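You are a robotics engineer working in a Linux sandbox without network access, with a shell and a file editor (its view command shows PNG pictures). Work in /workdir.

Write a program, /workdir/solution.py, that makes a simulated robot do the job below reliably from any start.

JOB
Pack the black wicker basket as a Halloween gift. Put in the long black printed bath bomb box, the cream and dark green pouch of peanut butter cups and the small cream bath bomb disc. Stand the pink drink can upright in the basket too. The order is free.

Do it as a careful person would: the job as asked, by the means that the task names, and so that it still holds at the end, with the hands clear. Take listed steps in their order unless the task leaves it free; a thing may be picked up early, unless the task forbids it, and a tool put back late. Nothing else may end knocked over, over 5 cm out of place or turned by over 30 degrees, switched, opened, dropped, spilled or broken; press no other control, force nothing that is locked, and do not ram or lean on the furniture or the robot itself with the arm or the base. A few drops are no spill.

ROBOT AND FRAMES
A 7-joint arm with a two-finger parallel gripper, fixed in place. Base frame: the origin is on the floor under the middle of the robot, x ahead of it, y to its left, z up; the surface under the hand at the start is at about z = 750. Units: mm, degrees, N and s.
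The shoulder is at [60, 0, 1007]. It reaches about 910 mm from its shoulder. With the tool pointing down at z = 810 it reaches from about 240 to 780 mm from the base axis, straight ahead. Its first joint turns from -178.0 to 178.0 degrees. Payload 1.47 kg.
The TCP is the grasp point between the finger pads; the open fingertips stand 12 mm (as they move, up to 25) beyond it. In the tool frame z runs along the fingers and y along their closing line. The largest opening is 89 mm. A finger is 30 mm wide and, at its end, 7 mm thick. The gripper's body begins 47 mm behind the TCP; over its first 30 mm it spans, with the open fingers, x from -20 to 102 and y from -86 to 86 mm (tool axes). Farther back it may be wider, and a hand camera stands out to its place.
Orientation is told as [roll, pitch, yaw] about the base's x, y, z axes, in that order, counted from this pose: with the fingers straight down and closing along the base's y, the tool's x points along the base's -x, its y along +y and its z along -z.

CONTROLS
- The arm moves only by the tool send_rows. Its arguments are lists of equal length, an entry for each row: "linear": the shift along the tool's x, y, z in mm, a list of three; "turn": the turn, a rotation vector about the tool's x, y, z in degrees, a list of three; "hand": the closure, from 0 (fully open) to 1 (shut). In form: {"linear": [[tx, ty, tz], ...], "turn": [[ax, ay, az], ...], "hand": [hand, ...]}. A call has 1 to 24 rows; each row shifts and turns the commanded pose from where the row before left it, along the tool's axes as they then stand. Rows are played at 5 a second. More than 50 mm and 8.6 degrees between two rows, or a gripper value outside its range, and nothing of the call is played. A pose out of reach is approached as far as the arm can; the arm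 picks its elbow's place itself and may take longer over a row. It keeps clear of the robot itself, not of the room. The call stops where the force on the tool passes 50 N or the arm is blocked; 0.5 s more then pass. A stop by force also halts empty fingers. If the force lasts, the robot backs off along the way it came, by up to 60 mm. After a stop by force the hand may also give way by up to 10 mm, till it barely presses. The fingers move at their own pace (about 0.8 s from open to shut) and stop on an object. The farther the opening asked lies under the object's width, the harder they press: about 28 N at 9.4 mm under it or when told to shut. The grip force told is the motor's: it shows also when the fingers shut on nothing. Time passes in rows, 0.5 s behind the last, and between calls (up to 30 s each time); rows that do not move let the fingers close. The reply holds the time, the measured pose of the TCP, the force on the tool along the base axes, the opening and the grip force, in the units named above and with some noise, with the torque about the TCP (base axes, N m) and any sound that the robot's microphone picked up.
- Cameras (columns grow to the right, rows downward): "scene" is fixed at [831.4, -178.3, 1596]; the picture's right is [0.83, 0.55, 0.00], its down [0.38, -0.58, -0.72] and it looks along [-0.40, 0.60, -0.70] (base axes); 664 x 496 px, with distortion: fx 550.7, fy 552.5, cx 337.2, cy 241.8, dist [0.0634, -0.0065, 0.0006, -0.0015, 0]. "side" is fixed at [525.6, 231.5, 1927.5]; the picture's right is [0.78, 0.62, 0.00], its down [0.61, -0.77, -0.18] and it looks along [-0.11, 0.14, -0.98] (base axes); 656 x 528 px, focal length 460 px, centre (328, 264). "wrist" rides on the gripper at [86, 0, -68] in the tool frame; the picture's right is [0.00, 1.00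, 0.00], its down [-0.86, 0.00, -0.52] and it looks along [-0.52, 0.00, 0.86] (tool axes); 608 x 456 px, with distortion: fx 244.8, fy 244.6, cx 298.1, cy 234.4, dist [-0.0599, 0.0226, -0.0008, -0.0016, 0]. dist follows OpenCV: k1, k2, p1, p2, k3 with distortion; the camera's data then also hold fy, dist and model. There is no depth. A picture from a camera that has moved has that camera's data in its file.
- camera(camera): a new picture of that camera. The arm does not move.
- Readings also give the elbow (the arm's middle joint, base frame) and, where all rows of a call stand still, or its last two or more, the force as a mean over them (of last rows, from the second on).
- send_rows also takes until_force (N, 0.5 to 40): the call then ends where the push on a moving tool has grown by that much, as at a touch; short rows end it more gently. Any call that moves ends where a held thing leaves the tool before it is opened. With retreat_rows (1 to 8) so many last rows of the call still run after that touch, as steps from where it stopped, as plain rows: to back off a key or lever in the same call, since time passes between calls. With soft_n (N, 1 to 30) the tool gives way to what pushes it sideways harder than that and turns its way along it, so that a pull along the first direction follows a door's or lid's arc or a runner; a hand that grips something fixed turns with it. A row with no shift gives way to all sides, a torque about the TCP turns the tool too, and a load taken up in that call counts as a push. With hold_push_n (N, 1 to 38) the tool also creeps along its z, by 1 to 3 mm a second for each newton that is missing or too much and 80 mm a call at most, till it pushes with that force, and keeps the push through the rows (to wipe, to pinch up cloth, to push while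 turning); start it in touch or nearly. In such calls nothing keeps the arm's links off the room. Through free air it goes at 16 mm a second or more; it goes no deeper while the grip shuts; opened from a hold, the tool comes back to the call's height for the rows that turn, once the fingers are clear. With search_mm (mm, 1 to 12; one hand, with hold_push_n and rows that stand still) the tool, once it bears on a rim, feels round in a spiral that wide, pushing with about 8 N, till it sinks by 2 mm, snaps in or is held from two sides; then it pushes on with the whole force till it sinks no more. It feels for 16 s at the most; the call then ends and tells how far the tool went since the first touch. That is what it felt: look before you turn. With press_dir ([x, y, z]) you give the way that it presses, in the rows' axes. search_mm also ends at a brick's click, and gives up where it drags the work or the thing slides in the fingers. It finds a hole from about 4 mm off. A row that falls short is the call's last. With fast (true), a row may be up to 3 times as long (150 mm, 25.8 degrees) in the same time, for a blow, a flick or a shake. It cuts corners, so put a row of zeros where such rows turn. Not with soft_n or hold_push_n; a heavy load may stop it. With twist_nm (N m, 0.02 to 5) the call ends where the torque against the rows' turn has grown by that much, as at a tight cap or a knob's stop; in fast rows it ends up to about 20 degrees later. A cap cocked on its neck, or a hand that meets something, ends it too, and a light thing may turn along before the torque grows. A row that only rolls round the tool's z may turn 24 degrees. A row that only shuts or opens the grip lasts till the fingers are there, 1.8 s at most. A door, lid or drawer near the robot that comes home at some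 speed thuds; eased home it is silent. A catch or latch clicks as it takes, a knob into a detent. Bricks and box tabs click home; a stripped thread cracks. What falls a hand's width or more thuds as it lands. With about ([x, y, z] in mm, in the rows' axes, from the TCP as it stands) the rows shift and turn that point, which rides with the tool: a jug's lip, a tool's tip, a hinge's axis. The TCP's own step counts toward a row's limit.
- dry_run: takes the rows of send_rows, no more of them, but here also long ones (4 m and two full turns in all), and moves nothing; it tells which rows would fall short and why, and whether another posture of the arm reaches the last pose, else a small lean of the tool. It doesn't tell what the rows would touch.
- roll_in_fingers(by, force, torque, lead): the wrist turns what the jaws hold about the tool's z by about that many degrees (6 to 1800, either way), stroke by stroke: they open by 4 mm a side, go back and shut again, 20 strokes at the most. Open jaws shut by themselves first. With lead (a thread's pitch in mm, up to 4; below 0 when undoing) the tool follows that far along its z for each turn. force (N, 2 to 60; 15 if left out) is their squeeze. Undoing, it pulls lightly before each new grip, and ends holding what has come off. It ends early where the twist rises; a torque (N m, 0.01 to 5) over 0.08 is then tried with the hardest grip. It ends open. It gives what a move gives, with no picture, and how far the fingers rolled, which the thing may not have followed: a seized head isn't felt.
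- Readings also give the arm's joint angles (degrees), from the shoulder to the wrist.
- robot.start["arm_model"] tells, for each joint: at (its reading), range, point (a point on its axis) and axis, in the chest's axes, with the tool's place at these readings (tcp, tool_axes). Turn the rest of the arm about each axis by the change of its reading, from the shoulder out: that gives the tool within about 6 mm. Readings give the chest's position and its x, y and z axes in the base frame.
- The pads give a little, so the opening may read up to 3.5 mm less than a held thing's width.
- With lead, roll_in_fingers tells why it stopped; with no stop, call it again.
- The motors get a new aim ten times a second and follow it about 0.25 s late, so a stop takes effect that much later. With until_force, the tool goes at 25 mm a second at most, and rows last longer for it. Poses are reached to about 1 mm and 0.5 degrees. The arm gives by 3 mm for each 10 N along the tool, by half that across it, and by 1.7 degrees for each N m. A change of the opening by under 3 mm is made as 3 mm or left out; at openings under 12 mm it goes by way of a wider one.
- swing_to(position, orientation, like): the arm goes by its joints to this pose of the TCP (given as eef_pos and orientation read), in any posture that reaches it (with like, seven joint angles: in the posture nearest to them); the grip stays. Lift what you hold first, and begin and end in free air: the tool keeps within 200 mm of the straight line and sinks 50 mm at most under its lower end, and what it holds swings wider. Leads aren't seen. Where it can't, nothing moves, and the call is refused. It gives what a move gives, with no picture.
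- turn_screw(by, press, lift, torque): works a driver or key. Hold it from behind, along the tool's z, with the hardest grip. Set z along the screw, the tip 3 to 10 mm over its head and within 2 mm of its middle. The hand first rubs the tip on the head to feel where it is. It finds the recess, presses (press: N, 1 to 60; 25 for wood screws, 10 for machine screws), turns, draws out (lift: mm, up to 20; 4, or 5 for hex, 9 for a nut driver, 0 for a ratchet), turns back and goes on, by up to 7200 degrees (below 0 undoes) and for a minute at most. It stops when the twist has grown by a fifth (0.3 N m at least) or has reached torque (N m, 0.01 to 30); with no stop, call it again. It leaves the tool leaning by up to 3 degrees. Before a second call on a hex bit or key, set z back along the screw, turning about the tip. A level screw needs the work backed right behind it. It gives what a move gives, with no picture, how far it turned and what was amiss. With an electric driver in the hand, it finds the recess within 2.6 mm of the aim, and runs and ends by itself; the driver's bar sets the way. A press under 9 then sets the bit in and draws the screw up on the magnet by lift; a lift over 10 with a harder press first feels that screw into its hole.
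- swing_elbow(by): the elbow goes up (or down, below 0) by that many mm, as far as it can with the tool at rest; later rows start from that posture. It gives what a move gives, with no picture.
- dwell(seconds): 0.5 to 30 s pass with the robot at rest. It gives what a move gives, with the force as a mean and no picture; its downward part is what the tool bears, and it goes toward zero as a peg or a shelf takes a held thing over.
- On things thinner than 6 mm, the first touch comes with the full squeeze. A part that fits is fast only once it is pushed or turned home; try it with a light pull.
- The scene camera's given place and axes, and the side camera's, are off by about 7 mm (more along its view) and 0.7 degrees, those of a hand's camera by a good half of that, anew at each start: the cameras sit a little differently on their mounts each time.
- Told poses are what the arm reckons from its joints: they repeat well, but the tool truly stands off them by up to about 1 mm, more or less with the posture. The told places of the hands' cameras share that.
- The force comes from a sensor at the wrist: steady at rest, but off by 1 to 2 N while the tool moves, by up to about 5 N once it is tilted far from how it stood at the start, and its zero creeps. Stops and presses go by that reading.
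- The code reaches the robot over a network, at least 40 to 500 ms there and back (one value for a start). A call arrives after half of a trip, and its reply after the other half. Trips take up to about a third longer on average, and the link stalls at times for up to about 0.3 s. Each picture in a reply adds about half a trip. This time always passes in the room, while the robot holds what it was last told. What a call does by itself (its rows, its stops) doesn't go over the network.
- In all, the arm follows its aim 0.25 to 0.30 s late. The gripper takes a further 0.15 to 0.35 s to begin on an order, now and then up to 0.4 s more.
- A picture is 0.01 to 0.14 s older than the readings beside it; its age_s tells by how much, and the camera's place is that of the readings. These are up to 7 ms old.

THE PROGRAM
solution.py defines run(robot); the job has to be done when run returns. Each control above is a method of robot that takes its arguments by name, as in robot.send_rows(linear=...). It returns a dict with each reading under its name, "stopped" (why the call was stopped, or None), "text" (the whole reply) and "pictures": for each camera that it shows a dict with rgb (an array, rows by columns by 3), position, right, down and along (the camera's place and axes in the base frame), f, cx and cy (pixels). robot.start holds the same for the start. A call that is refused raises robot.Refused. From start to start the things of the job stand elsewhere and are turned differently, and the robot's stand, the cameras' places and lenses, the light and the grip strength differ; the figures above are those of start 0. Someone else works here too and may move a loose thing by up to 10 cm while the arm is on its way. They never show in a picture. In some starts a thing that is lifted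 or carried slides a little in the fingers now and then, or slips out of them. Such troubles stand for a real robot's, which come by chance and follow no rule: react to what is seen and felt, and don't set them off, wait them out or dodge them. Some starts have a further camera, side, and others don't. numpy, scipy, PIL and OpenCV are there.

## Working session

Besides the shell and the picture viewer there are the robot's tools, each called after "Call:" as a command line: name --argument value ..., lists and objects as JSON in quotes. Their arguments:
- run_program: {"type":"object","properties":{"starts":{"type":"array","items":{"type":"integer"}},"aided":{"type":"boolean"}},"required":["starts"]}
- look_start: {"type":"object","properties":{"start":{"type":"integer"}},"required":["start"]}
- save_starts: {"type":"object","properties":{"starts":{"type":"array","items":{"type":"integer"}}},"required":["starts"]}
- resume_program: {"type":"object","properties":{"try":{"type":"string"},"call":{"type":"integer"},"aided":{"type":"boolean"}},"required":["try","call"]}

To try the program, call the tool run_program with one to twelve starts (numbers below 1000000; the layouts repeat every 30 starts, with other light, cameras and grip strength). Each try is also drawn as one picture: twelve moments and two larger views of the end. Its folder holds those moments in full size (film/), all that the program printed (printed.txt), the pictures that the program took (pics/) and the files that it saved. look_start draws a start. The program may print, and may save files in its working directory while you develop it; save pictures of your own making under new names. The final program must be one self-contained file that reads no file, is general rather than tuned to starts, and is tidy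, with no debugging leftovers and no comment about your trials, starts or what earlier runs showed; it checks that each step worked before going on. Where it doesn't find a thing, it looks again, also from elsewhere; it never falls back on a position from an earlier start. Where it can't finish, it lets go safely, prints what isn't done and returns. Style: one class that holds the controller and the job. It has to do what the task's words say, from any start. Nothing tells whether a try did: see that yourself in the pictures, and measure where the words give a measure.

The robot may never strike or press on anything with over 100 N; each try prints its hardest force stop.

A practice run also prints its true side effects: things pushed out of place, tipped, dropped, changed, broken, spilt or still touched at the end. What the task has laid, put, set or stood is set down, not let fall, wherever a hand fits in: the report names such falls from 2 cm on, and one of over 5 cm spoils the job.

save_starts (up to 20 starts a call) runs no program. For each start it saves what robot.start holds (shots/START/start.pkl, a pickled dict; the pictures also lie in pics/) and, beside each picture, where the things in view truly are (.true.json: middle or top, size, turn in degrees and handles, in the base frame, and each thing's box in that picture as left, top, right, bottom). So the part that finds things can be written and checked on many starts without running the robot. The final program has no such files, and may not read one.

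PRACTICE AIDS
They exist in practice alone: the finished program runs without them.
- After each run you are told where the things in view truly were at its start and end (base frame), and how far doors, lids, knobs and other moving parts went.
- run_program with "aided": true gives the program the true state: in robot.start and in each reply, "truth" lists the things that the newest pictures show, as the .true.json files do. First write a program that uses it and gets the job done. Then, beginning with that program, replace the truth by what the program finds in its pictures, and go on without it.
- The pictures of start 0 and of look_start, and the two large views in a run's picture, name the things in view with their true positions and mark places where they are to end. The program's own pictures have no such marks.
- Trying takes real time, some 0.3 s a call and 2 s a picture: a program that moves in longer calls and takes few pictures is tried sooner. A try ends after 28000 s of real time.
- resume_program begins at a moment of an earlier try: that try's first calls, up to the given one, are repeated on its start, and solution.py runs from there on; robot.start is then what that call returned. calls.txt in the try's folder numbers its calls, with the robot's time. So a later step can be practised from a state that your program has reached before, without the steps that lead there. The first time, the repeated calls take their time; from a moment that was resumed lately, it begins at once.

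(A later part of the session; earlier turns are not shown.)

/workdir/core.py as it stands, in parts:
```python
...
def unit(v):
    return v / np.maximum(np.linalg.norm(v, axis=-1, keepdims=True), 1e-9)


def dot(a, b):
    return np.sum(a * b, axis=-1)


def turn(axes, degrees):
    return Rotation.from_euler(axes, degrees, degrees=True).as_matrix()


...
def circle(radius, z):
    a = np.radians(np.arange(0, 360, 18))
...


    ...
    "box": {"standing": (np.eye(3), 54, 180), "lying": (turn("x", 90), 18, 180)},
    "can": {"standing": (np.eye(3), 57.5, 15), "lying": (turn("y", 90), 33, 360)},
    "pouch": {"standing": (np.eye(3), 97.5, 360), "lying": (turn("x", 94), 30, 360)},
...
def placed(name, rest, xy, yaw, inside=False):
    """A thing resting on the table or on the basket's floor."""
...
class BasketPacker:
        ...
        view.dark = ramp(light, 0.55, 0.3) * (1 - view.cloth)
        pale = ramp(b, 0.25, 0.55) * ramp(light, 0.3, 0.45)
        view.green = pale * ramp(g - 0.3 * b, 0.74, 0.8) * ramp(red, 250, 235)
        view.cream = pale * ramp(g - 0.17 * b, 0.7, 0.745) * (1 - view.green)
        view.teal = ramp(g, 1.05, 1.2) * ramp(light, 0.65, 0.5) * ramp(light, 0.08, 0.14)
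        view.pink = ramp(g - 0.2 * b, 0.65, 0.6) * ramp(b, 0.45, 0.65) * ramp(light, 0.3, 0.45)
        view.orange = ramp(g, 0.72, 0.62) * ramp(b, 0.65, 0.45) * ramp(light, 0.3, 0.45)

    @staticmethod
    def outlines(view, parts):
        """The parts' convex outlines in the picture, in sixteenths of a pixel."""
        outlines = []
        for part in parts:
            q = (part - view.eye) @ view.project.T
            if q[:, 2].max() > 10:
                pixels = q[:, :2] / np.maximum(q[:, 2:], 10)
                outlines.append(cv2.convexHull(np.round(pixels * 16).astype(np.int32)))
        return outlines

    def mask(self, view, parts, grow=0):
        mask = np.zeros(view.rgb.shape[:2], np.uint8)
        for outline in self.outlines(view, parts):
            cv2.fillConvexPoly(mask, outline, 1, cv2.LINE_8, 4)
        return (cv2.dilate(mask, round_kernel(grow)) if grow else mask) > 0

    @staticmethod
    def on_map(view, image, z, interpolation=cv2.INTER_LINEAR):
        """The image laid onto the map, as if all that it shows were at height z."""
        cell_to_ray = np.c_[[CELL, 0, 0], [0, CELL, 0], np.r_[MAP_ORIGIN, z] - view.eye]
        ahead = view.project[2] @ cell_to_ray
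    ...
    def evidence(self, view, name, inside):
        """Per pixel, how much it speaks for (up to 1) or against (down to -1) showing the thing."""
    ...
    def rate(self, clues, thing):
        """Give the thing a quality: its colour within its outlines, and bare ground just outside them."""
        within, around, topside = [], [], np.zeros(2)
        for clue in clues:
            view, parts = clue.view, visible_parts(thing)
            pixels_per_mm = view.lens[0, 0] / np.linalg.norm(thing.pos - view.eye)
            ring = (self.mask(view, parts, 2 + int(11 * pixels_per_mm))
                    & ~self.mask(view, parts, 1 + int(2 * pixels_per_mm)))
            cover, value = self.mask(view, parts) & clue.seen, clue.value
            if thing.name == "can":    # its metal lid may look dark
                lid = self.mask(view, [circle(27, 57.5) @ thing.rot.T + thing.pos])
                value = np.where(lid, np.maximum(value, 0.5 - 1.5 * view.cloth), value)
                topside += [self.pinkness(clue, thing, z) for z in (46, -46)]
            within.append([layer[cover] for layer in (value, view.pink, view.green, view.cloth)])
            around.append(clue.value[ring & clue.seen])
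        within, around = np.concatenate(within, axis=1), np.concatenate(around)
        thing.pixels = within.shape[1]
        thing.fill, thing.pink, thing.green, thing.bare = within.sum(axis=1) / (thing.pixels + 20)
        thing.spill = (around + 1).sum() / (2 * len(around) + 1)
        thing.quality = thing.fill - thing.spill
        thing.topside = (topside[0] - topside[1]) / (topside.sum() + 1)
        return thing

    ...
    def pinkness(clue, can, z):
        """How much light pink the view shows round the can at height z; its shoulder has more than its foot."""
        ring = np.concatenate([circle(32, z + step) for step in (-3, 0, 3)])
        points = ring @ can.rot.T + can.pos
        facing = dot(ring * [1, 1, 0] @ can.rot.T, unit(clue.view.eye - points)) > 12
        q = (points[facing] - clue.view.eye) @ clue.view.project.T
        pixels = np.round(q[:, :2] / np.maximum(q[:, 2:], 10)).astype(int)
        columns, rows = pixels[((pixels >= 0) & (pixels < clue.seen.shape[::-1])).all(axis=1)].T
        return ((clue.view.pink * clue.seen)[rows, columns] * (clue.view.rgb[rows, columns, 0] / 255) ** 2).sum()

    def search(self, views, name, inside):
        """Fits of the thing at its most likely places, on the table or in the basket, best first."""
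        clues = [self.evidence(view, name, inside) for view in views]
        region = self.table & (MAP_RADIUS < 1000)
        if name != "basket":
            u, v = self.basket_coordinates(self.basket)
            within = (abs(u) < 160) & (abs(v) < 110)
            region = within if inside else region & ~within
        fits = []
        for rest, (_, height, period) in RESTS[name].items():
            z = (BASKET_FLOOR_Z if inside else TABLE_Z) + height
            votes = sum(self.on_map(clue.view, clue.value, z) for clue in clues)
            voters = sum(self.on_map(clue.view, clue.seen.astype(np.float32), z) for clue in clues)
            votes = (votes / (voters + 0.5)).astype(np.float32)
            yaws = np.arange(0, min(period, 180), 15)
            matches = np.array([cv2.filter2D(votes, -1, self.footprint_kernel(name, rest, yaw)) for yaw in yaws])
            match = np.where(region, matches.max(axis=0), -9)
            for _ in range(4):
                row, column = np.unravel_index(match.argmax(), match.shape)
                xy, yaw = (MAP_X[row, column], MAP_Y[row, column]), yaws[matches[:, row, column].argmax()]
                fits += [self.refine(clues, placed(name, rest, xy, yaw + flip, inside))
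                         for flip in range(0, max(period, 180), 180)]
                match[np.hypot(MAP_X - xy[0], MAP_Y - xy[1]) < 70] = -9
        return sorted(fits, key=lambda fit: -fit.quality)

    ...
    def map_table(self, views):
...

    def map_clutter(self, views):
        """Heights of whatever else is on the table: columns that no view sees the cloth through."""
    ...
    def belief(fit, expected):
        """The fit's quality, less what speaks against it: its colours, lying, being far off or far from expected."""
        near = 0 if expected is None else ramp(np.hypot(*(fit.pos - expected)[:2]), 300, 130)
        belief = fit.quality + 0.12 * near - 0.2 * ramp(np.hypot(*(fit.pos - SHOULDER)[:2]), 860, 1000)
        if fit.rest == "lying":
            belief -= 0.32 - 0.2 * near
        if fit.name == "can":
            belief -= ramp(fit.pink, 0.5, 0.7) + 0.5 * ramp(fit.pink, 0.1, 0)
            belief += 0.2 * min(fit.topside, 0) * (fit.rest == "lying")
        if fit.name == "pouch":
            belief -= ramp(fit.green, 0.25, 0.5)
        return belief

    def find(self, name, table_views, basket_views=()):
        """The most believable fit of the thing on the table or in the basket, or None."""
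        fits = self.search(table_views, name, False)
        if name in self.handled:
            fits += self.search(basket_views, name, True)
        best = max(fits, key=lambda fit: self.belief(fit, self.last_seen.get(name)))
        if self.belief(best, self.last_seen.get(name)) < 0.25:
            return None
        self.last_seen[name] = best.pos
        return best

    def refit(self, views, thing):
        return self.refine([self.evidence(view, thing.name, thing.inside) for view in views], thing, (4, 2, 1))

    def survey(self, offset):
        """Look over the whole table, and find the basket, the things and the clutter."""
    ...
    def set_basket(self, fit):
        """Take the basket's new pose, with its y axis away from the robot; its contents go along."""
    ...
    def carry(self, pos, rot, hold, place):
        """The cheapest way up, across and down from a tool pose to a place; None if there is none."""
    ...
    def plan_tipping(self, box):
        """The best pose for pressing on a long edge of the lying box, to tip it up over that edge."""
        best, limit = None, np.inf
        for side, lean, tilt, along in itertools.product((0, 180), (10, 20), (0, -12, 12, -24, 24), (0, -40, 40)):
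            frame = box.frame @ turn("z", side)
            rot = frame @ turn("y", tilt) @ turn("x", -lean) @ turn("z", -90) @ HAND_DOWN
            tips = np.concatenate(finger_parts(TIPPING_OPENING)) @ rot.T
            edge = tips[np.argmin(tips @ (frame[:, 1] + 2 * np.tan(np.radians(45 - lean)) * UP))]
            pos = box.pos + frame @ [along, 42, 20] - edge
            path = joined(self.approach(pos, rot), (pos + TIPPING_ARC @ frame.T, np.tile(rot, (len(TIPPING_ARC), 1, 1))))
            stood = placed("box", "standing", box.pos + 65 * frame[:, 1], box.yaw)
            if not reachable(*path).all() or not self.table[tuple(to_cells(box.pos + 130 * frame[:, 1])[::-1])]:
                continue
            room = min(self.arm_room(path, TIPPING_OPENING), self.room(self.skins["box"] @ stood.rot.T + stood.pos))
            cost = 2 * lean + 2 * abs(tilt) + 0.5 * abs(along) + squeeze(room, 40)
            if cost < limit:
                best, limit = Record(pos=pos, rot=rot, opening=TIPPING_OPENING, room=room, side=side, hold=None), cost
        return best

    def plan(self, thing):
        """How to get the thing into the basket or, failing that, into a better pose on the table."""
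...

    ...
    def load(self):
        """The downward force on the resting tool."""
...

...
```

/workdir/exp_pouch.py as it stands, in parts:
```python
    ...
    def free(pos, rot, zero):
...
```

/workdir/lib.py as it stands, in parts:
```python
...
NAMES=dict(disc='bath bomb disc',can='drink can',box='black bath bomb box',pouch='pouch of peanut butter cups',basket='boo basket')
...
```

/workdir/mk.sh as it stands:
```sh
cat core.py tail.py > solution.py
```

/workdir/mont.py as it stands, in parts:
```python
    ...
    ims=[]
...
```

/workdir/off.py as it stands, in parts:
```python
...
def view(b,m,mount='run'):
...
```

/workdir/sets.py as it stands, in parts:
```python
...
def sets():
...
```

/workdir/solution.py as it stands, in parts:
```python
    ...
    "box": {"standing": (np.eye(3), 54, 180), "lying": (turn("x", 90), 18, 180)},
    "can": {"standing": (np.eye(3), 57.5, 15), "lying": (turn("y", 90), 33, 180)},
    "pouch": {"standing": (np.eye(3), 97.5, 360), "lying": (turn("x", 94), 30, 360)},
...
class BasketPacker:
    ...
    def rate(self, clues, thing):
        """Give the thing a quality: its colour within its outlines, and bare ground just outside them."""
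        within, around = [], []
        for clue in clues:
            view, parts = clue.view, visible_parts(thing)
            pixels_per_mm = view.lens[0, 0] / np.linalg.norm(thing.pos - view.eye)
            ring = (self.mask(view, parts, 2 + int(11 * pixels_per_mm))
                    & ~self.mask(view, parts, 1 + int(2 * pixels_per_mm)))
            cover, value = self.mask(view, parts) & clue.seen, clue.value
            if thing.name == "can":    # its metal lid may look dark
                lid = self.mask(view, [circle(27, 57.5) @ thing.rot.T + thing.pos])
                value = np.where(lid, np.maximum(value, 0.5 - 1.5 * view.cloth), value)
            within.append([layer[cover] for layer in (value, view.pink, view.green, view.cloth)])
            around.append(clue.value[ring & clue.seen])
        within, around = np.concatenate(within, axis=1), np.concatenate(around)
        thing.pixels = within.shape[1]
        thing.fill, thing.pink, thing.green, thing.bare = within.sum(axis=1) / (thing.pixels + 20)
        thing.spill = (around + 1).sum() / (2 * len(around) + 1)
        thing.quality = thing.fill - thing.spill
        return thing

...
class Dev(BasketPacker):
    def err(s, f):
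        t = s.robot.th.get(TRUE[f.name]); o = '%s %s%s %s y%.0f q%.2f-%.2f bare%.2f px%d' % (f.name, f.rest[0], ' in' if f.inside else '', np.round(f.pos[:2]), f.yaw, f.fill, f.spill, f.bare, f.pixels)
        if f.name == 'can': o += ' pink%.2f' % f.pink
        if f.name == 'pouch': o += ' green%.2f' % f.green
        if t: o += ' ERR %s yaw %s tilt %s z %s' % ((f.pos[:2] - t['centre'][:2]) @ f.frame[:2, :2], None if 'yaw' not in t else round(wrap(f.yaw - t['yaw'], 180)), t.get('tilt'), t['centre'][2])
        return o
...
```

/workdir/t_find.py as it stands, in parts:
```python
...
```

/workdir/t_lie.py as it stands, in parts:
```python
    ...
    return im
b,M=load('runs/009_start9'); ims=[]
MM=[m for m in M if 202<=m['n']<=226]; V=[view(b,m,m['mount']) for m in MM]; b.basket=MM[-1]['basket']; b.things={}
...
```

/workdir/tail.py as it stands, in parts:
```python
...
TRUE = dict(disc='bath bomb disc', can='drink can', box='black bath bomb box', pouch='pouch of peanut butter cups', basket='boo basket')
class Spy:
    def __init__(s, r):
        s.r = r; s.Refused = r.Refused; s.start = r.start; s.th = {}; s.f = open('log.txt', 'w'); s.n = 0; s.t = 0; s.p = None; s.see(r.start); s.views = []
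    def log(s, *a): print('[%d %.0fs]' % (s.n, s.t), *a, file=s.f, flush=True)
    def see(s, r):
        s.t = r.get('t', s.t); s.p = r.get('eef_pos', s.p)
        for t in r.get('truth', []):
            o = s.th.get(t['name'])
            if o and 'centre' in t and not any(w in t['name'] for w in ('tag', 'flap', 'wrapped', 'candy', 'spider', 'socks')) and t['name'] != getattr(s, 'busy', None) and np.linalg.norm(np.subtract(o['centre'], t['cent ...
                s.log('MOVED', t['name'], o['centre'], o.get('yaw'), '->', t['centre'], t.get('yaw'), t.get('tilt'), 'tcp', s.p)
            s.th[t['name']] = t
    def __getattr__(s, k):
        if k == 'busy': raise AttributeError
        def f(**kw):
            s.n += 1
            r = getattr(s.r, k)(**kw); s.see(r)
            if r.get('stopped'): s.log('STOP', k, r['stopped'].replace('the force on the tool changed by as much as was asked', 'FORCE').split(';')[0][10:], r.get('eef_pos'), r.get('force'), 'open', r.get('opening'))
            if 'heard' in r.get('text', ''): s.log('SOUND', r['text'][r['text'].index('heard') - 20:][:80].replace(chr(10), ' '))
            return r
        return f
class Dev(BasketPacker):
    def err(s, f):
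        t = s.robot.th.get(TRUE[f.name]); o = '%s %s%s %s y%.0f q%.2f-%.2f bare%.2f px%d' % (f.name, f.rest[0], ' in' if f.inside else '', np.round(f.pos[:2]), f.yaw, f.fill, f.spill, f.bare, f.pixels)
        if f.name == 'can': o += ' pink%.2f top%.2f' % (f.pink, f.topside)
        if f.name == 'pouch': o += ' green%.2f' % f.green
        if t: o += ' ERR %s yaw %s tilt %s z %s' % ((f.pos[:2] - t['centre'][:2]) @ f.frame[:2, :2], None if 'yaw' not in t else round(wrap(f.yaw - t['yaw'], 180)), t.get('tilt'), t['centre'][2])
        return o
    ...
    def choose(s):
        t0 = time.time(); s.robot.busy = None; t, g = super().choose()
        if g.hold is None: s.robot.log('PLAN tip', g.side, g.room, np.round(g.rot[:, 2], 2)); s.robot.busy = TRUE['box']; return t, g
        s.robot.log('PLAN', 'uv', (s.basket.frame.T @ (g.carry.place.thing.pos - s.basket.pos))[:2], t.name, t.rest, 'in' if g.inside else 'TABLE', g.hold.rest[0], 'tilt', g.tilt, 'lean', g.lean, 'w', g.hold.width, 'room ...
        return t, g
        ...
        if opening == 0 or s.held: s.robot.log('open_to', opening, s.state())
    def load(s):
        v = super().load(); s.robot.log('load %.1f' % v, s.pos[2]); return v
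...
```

```bash
cd /workdir && sed -i 's/edge = tips\[np.argmin(tips @ (frame\[:, 1\] + 2 \* np.tan(np.radians(45 - lean)) \* UP))\]/edge = tips[np.argmin(tips @ (frame[:, 1] + UP))]/' core.py && grep -n "edge = tips" core.py && time python3 t_find.py | sed 's/|basket[^|]*//; s/|disc[^|]*//' && cat > t_rec.py <<'E'
from off import *
b,M=load('runs/009_start9')
MM=[m for m in M if 202<=m['n']<=226]; V=[view(b,m,m['mount']) for m in MM]; b.map_table(V); b.set_basket(b.find('basket',V))
for n in ('pouch','can','box'):
    b.last_seen[n]=np.array(MM[-1]['truth'][NAMES[n]]['centre'],float); f=b.things[n]=b.find(n,V); print(n,f.rest,f.pos,f.yaw,f.topside,b.last_seen[n],MM[-1]['truth'][NAMES[n]])
b.map_clutter(V)
for n in ('can','box'):
    t0=time.time(); g=b.plan(b.things[n]); print(n,time.time()-t0,g and {k:v for k,v in vars(g).items() if k in('pos','room','side','tilt','inside','total')}, g and g.rot[:,2], g and g.hold and (g.hold.rest,g.carry.place.pos,g.carry.place.rot[:,2]))
E
python3 t_rec.py
```

```text
944:            edge = tips[np.argmin(tips @ (frame[:, 1] + UP))]
1 |pouch e3 0.52 f0.14 a-0.43 |can e1 0.69 f-0.23 a-9.00 |box e3 0.56 f0.09 a-0.42 
11 |pouch e2 0.62 f0.07 a-0.31 |can e0 0.46 f-0.32 a-9.00 |box e1 0.72 f0.03 a-0.33 
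12 |pouch e3 0.63 f0.12 a-9.00 |can e1 0.70 f-0.27 a-9.00 |box e2 0.68 f-0.02 a-0.33 
13 |pouch e4 0.63 f0.12 a-0.14 |can e3 0.69 f-0.34 a-9.00 |box e1 0.71 f-0.06 a-0.31 
15 |pouch e4 0.59 f0.22 a-9.00 |can e4 0.53 f-0.33 a-9.00 |box e2 0.73 f0.06 a-0.15 
2 |pouch e3 0.67 f0.12 a-9.00 |can e2 0.70 f-0.29 a-9.00 |box e0 0.79 f-0.06 a-0.09 
21 |pouch e3 0.66 f0.21 a-9.00 |can e1 0.56 f-0.19 a-9.00 |box e2 0.70 f-0.06 a-0.23 
29 |pouch e3 0.67 f0.23 a-9.00 |can e3 0.52 f-0.24 a-0.13 |box e2 0.64 f0.06 a-0.28 
3 |pouch e5 0.71 f0.21 a-9.00 |can e1 0.69 f-0.28 a-9.00 |box e3 0.76 f0.04 a-0.29 
5 |pouch e4 0.71 f0.17 a-0.42 |can e7 0.43 f-0.14 a-9.00 |box e4 0.77 f-0.08 a-0.32 
8 |pouch e4 0.59 f0.18 a-0.47 |can e3 0.61 f-0.12 a-9.00 |box e1 0.61 f0.08 a-0.35 
9 |pouch e1 0.62 f0.26 a-0.41 |can e3 0.59 f-0.32 a-9.00 |box e5 0.70 f0.05 a-0.10 
3 |pouch e6 0.56 f0.16 a-0.44 |can e535 -0.35 f-0.35 a-9.00 |box e708 0.06 f0.06 a-9.00 
3 |pouch e5 0.55 f0.21 a-9.00 |can e538 -0.26 f-0.26 a-9.00 |box e730 0.08 f0.08 a-9.00 
pouch standing [ 181.  -628.   847.5] 179.30121951219513 0.0 [ 181.  -628.   847.5] {'name': 'pouch of peanut butter cups', 'centre': [184.0, -627.0, 847.0], 'size': [165.0, 73.0, 195.0], 'yaw': 175.0, 'tilt': 0, 'foot_top_z': [750.0, 945.0]}
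can lying [ 765.06 -225.17  783.  ] 327.0104347826087 0.21522204760252317 [ 765.06 -225.17  783.  ] {'name': 'drink can', 'centre': [765.0, -226.0, 783.0], 'size': [66.0, 66.0, 115.0], 'yaw': 56.0, 'tilt': 90, 'foot_top_z': [740.0, 826.0]}
box lying [ 508.93 -334.22  768.  ] 39.08809523809523 0.0 [ 508.93 -334.22  768.  ] {'name': 'black bath bomb box', 'centre': [513.0, -339.0, 768.0], 'size': [252.0, 36.0, 108.0], 'yaw': 39.0, 'tilt': 90, 'foot_top_z': [750.0, 786.0]}
can 1.9416277408599854 {'pos': array([ 765.06, -225.17,  785.  ]), 'tilt': 10, 'room': 84.0, 'total': np.float64(258.20005271721044), 'inside': False} [ 0.15 -0.09 -0.98] ('lying', array([ 741.06, -161.17,  785.  ]), array([-0.09, -0.15, -0.98]))
box 0.565974235534668 {'pos': array([ 507.09, -414.44,  809.93]), 'room': 53.0, 'side': 180} [-0.11  0.13 -0.98] None
real	1m8.417s
user	1m10.501s
sys	0m1.495s
```

```bash
cd /workdir && cat > t_top.py <<'E'
from sets import *
def prof(b,V,f):
    C=[b.evidence(v,'can',False) for v in V]; return np.array([sum(b.pinkness(c,f,z) for c in C) for z in range(-54,55,6)])
np.set_printoptions(precision=0)
b,M=load('runs/009_start9'); MM=[m for m in M if 202<=m['n']<=226]; V=[view(b,m,m['mount']) for m in MM]; b.basket=MM[-1]['basket']
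print(np.arange(-54,55,6.)); print(prof(b,V,placed('can','lying',(765,-226),326)))
for k,(i,b,V,T) in enumerate(sets()):
    t=T[NAMES['can']]; b.basket=placed('basket','standing',T[NAMES['basket']]['centre'],T[NAMES['basket']]['yaw']); print(i,prof(b,V,placed('can','standing',t['centre'],0)))
    if k>5: break
E
python3 t_top.py
```

```text
[-54. -48. -42. -36. -30. -24. -18. -12.  -6.   0.   6.  12.  18.  24.  30.  36.  42.  48.  54.]
[ 3. 20. 33. 19.  7.  2.  2. 15. 25. 28. 27. 28. 28. 26. 23. 25. 42. 27.  3.]
1 [ 0.  4.  9.  7.  7.  9. 10. 12. 10. 14. 20. 19. 16. 13. 13. 19. 28. 38. 33.]
11 [ 0.  0.  0.  0.  0.  0.  0.  0.  1.  1.  1.  3.  4.  4.  4.  6. 10. 13. 11.]
12 [ 0.  0.  0.  0.  0.  0.  0.  1.  3.  4.  4.  5.  5.  5.  5.  6. 10. 12. 12.]
13 [ 2.  6.  4.  1.  1.  2.  3.  4.  6.  7.  8.  8.  8.  7.  9. 24. 42. 37. 20.]
15 [ 0.  0.  0.  0.  0.  0.  0.  3.  5.  5.  5.  5.  5.  5.  5.  6.  9. 13. 12.]
2 [ 0.  0.  0.  0.  0.  0.  0.  1.  2.  2.  3.  3.  3.  3.  3.  4.  6.  9. 10.]
21 [ 0.  0.  0.  0.  0.  1.  1.  1.  1.  1.  2.  2.  3.  3.  4. 11. 28. 35. 25.]
```

```bash
cd /workdir && sed -i 's/(clue.view.rgb\[rows, columns, 0\] \/ 255) \*\* 2/(clue.view.rgb[rows, columns, 1] \/ 128) ** 2/' core.py && sed -i 's/k>5/k>1/' t_top.py && python3 t_top.py && python3 - <<'E'
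from off import *
b,M=load('runs/009_start9'); m=[m for m in M if m['n']==215][0]; v=view(b,m,m['mount']); f=placed('can','lying',(765,-226),326)
for a in (60,100,120):
  o=[]
  for z in range(-54,55,6):
    p=np.array([-33*np.sin(np.radians(a)),33*np.cos(np.radians(a)),z])@f.rot.T+f.pos; q=v.project@(p-v.eye); x,y=np.round(q[:2]/q[2]).astype(int); o.append('%d,%d,%d'%tuple(v.rgb[y,x]))
  print(a,*o)
E
```

```text
[-54. -48. -42. -36. -30. -24. -18. -12.  -6.   0.   6.  12.  18.  24.  30.  36.  42.  48.  54.]
[ 7. 34. 55. 32. 11.  2.  3. 27. 37. 38. 37. 39. 41. 39. 39. 44. 80. 50.  6.]
1 [ 0.  9. 18. 12. 11. 13. 17. 24. 21. 26. 37. 35. 30. 27. 28. 39. 57. 84. 71.]
11 [ 0.  0.  0.  0.  0.  0.  0.  0.  2.  2.  2.  5.  7.  6.  7. 10. 17. 20. 17.]
12 [ 0.  0.  0.  0.  0.  0.  0.  2.  5.  5.  6.  6.  7.  7.  8. 11. 18. 20. 19.]
60 166,133,36 126,87,54 121,78,73 195,172,155 184,172,154 173,161,145 197,184,169 169,156,136 176,163,144 177,162,145 192,179,161 182,169,154 172,156,137 143,128,111 180,164,148 152,138,124 198,155,125 195,147,77 189,150,31
100 131,113,94 121,88,88 127,76,83 204,179,173 218,205,196 203,190,182 229,215,206 193,180,173 228,214,205 241,225,215 241,227,216 196,184,175 159,148,143 174,164,157 244,230,221 191,176,167 219,178,177 197,134,142 162,130,76
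120 109,88,60 106,76,73 128,81,87 205,184,178 191,179,170 189,177,167 194,184,173 181,168,159 210,197,187 201,187,178 196,182,173 167,153,146 156,142,135 142,131,123 210,197,188 173,159,151 209,167,166 197,133,142 138,105,49
```

```bash
cd /workdir && python3 - <<'E'
s=open('core.py').read()
def rep(a,b,n=1):
    global s
    assert s.count(a)==n,(s.count(a),a)
    s=s.replace(a,b)
rep("within, around, topside = [], [], np.zeros(2)","within, around = [], []")
rep("                topside += [self.pinkness(clue, thing, z) for z in (46, -46)]\n","")
rep("        thing.topside = (topside[0] - topside[1]) / (topside.sum() + 1)\n","")
rep("            belief += 0.2 * min(fit.topside, 0) * (fit.rest == \"lying\")\n","")
rep('"lying": (turn("y", 90), 33, 360)}','"lying": (turn("y", 90), 33, 180)}')
a=s.index('    @staticmethod\n    def pinkness'); b=s.index('    def search(self')
s=s[:a]+'''    @staticmethod
    def pink_shade(views, can, end):
        """How light the pink is round one end (1 or -1) of the can: its shoulder is lighter than its foot."""
        ring = np.concatenate([circle(32, end * z) for z in range(43, 54, 2)])
        points, shades = ring @ can.rot.T + can.pos, [0]
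        for view in views:
            facing = dot(ring * [1, 1, 0] @ can.rot.T, unit(view.eye - points)) > 12
            q = (points[facing] - view.eye) @ view.project.T
            pixels = np.round(q[:, :2] / np.maximum(q[:, 2:], 10)).astype(int)
            at = tuple(pixels[((pixels >= 0) & (pixels < view.free.shape[::-1])).all(axis=1)].T[::-1])
            shades += list(view.rgb[at][view.free[at] & (view.pink[at] > 0.5), 1])
        return np.median(shades)

'''+s[b:]
rep('''        self.last_seen[name] = best.pos
        return best
''','''        self.last_seen[name] = best.pos
        if (name, best.rest) == ("can", "lying"):
            views = basket_views if best.inside else table_views
            if self.pink_shade(views, best, 1) < self.pink_shade(views, best, -1):
                return self.refit(views, placed(name, "lying", best.pos, best.yaw + 180, best.inside))
        return best
''')
open('core.py','w').write(s)
t=open('tail.py').read()
t=t.replace("o += ' pink%.2f top%.2f' % (f.pink, f.topside)","o += ' pink%.2f' % f.pink")
t=t.replace("    def load(s):","    def pink_shade(s, views, can, end):\n        v = super().pink_shade(views, can, end); s.robot.log('shade', end, round(can.yaw), v); return v\n    def load(s):")
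t=t.replace("t0 = time.time()\n    import builtins","t0 = time.time()\n    if robot.start.get('t', 0) > 1: d.handled.update(RESUMED)\n    import builtins")
t=t.replace("class Spy:","RESUMED = ['can', 'box', 'disc', 'pouch']\nclass Spy:")
open('tail.py','w').write(t)
E
cat > t_top.py <<'E'
from sets import *
prof=lambda b,V,f:[b.pink_shade(V,f,e) for e in (1,-1)]
b,M=load('runs/009_start9'); MM=[m for m in M if 202<=m['n']<=226]; V=[view(b,m,m['mount']) for m in MM]
for d in (-3,0,3): print(prof(b,V,placed('can','lying',np.array([765,-226])+d*np.array([.83,-.56]),326)))
for k,(i,b,V,T) in enumerate(sets()):
    print(i,prof(b,V,placed('can','standing',T[NAMES['can']]['centre'],0)),end=' ')
    if k>8: break
E
python3 t_top.py; sh mk.sh
```

```text
[np.float64(114.0), np.float64(71.0)]
[np.float64(113.0), np.float64(71.0)]
[np.float64(109.0), np.float64(72.0)]
1 [np.float64(129.0), np.float64(89.5)] 11 [np.float64(101.0), np.float64(0.0)] 12 [np.float64(100.0), np.float64(0.0)] 13 [np.float64(108.5), np.float64(79.0)] 15 [np.float64(108.0), np.float64(0.0)] 2 [np.float64(88.0), np.float64(0.0)] 21 [np.float64(110.0), np.float64(0.0)] 29 [np.float64(97.0), np.float64(40.0)] 3 [np.float64(96.0), np.float64(61.5)] 5 [np.float64(94.0), np.float64(35.5)] 
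```

Call:
resume_program --try "009_start9" --call 251 --aided true

```text
start 9: the program ran to its end; ended at 2019 s after 651 calls; force stops 0; side effects: soda tipped; bath bomb on the floor; drink can was let fall 3 cm into its place; picture: runs/029_start9/film.png
truly, at the start (base frame, mm): black bath bomb box middle [657.0, -483.0, 804.0], turned 49.0 degrees; boo basket middle [350.0, -237.0, 846.0], turned 45.0 degrees; pouch of peanut butter cups middle [184.0, -627.0, 847.0], turned 175.0 degrees; drink can middle [711.0, -135.0, 807.0], turned 10.0 degrees; basket top [350.0, -237.0, 756.0], turned 45.0 degrees; bath bomb disc middle [466.0, 22.0, 773.0], turned 152.0 degrees
truly, at the end (base frame, mm): black bath bomb box middle [336.0, -217.0, 810.0], turned 36.0 degrees; boo basket middle [350.0, -237.0, 846.0], turned 45.0 degrees; pouch of peanut butter cups middle [340.0, -322.0, 851.0]; drink can middle [653.0, -428.0, 783.0], turned 110.0 degrees; basket top [350.0, -237.0, 756.0], turned 45.0 degrees; bath bomb disc middle [-156.0, 887.0, 23.0], turned 152.0 degrees
truly, parts that move: bath bomb box flap turns from 0 (shut) to 150 (open) degrees: 0 at the start, 0 to 0 on the way, 0 at the end; ink pad lid turns from 0 (shut) to 180 (open) degrees: 180 at the start, 180 to 180 on the way, 180 at the end; pumpkin lamp button slides from 0 (shut) to 2 (open) mm: -0 at the start, -0 to -0 on the way, -0 at the end
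Setback: the bath bomb box had to be tipped up first.
Setback: stopped in row 17: the held thing left the tool; the commanded pose is now the me
Setback: the drink can had to be set down for another grip.
Setback: the drink can had to be set down for another grip.
Setback: the drink can had to be set down for another grip.
Setback: the drink can had to be set down for another grip.
Setback: the drink can had to be set down for another grip.
Setback: the drink can had to be set down for another grip.
Setback: the drink can had to be set down for another grip.
Setback: the drink can had to be set down for another grip.
Setback: stopped in row 1: the held thing left the tool; the commanded pose is now the mea
Setback: the drink can had to be set down for another grip.
Setback: the drink can had to be set down for another grip.
Setback: the drink can had to be set down for another grip.
Not packed: drink can
```

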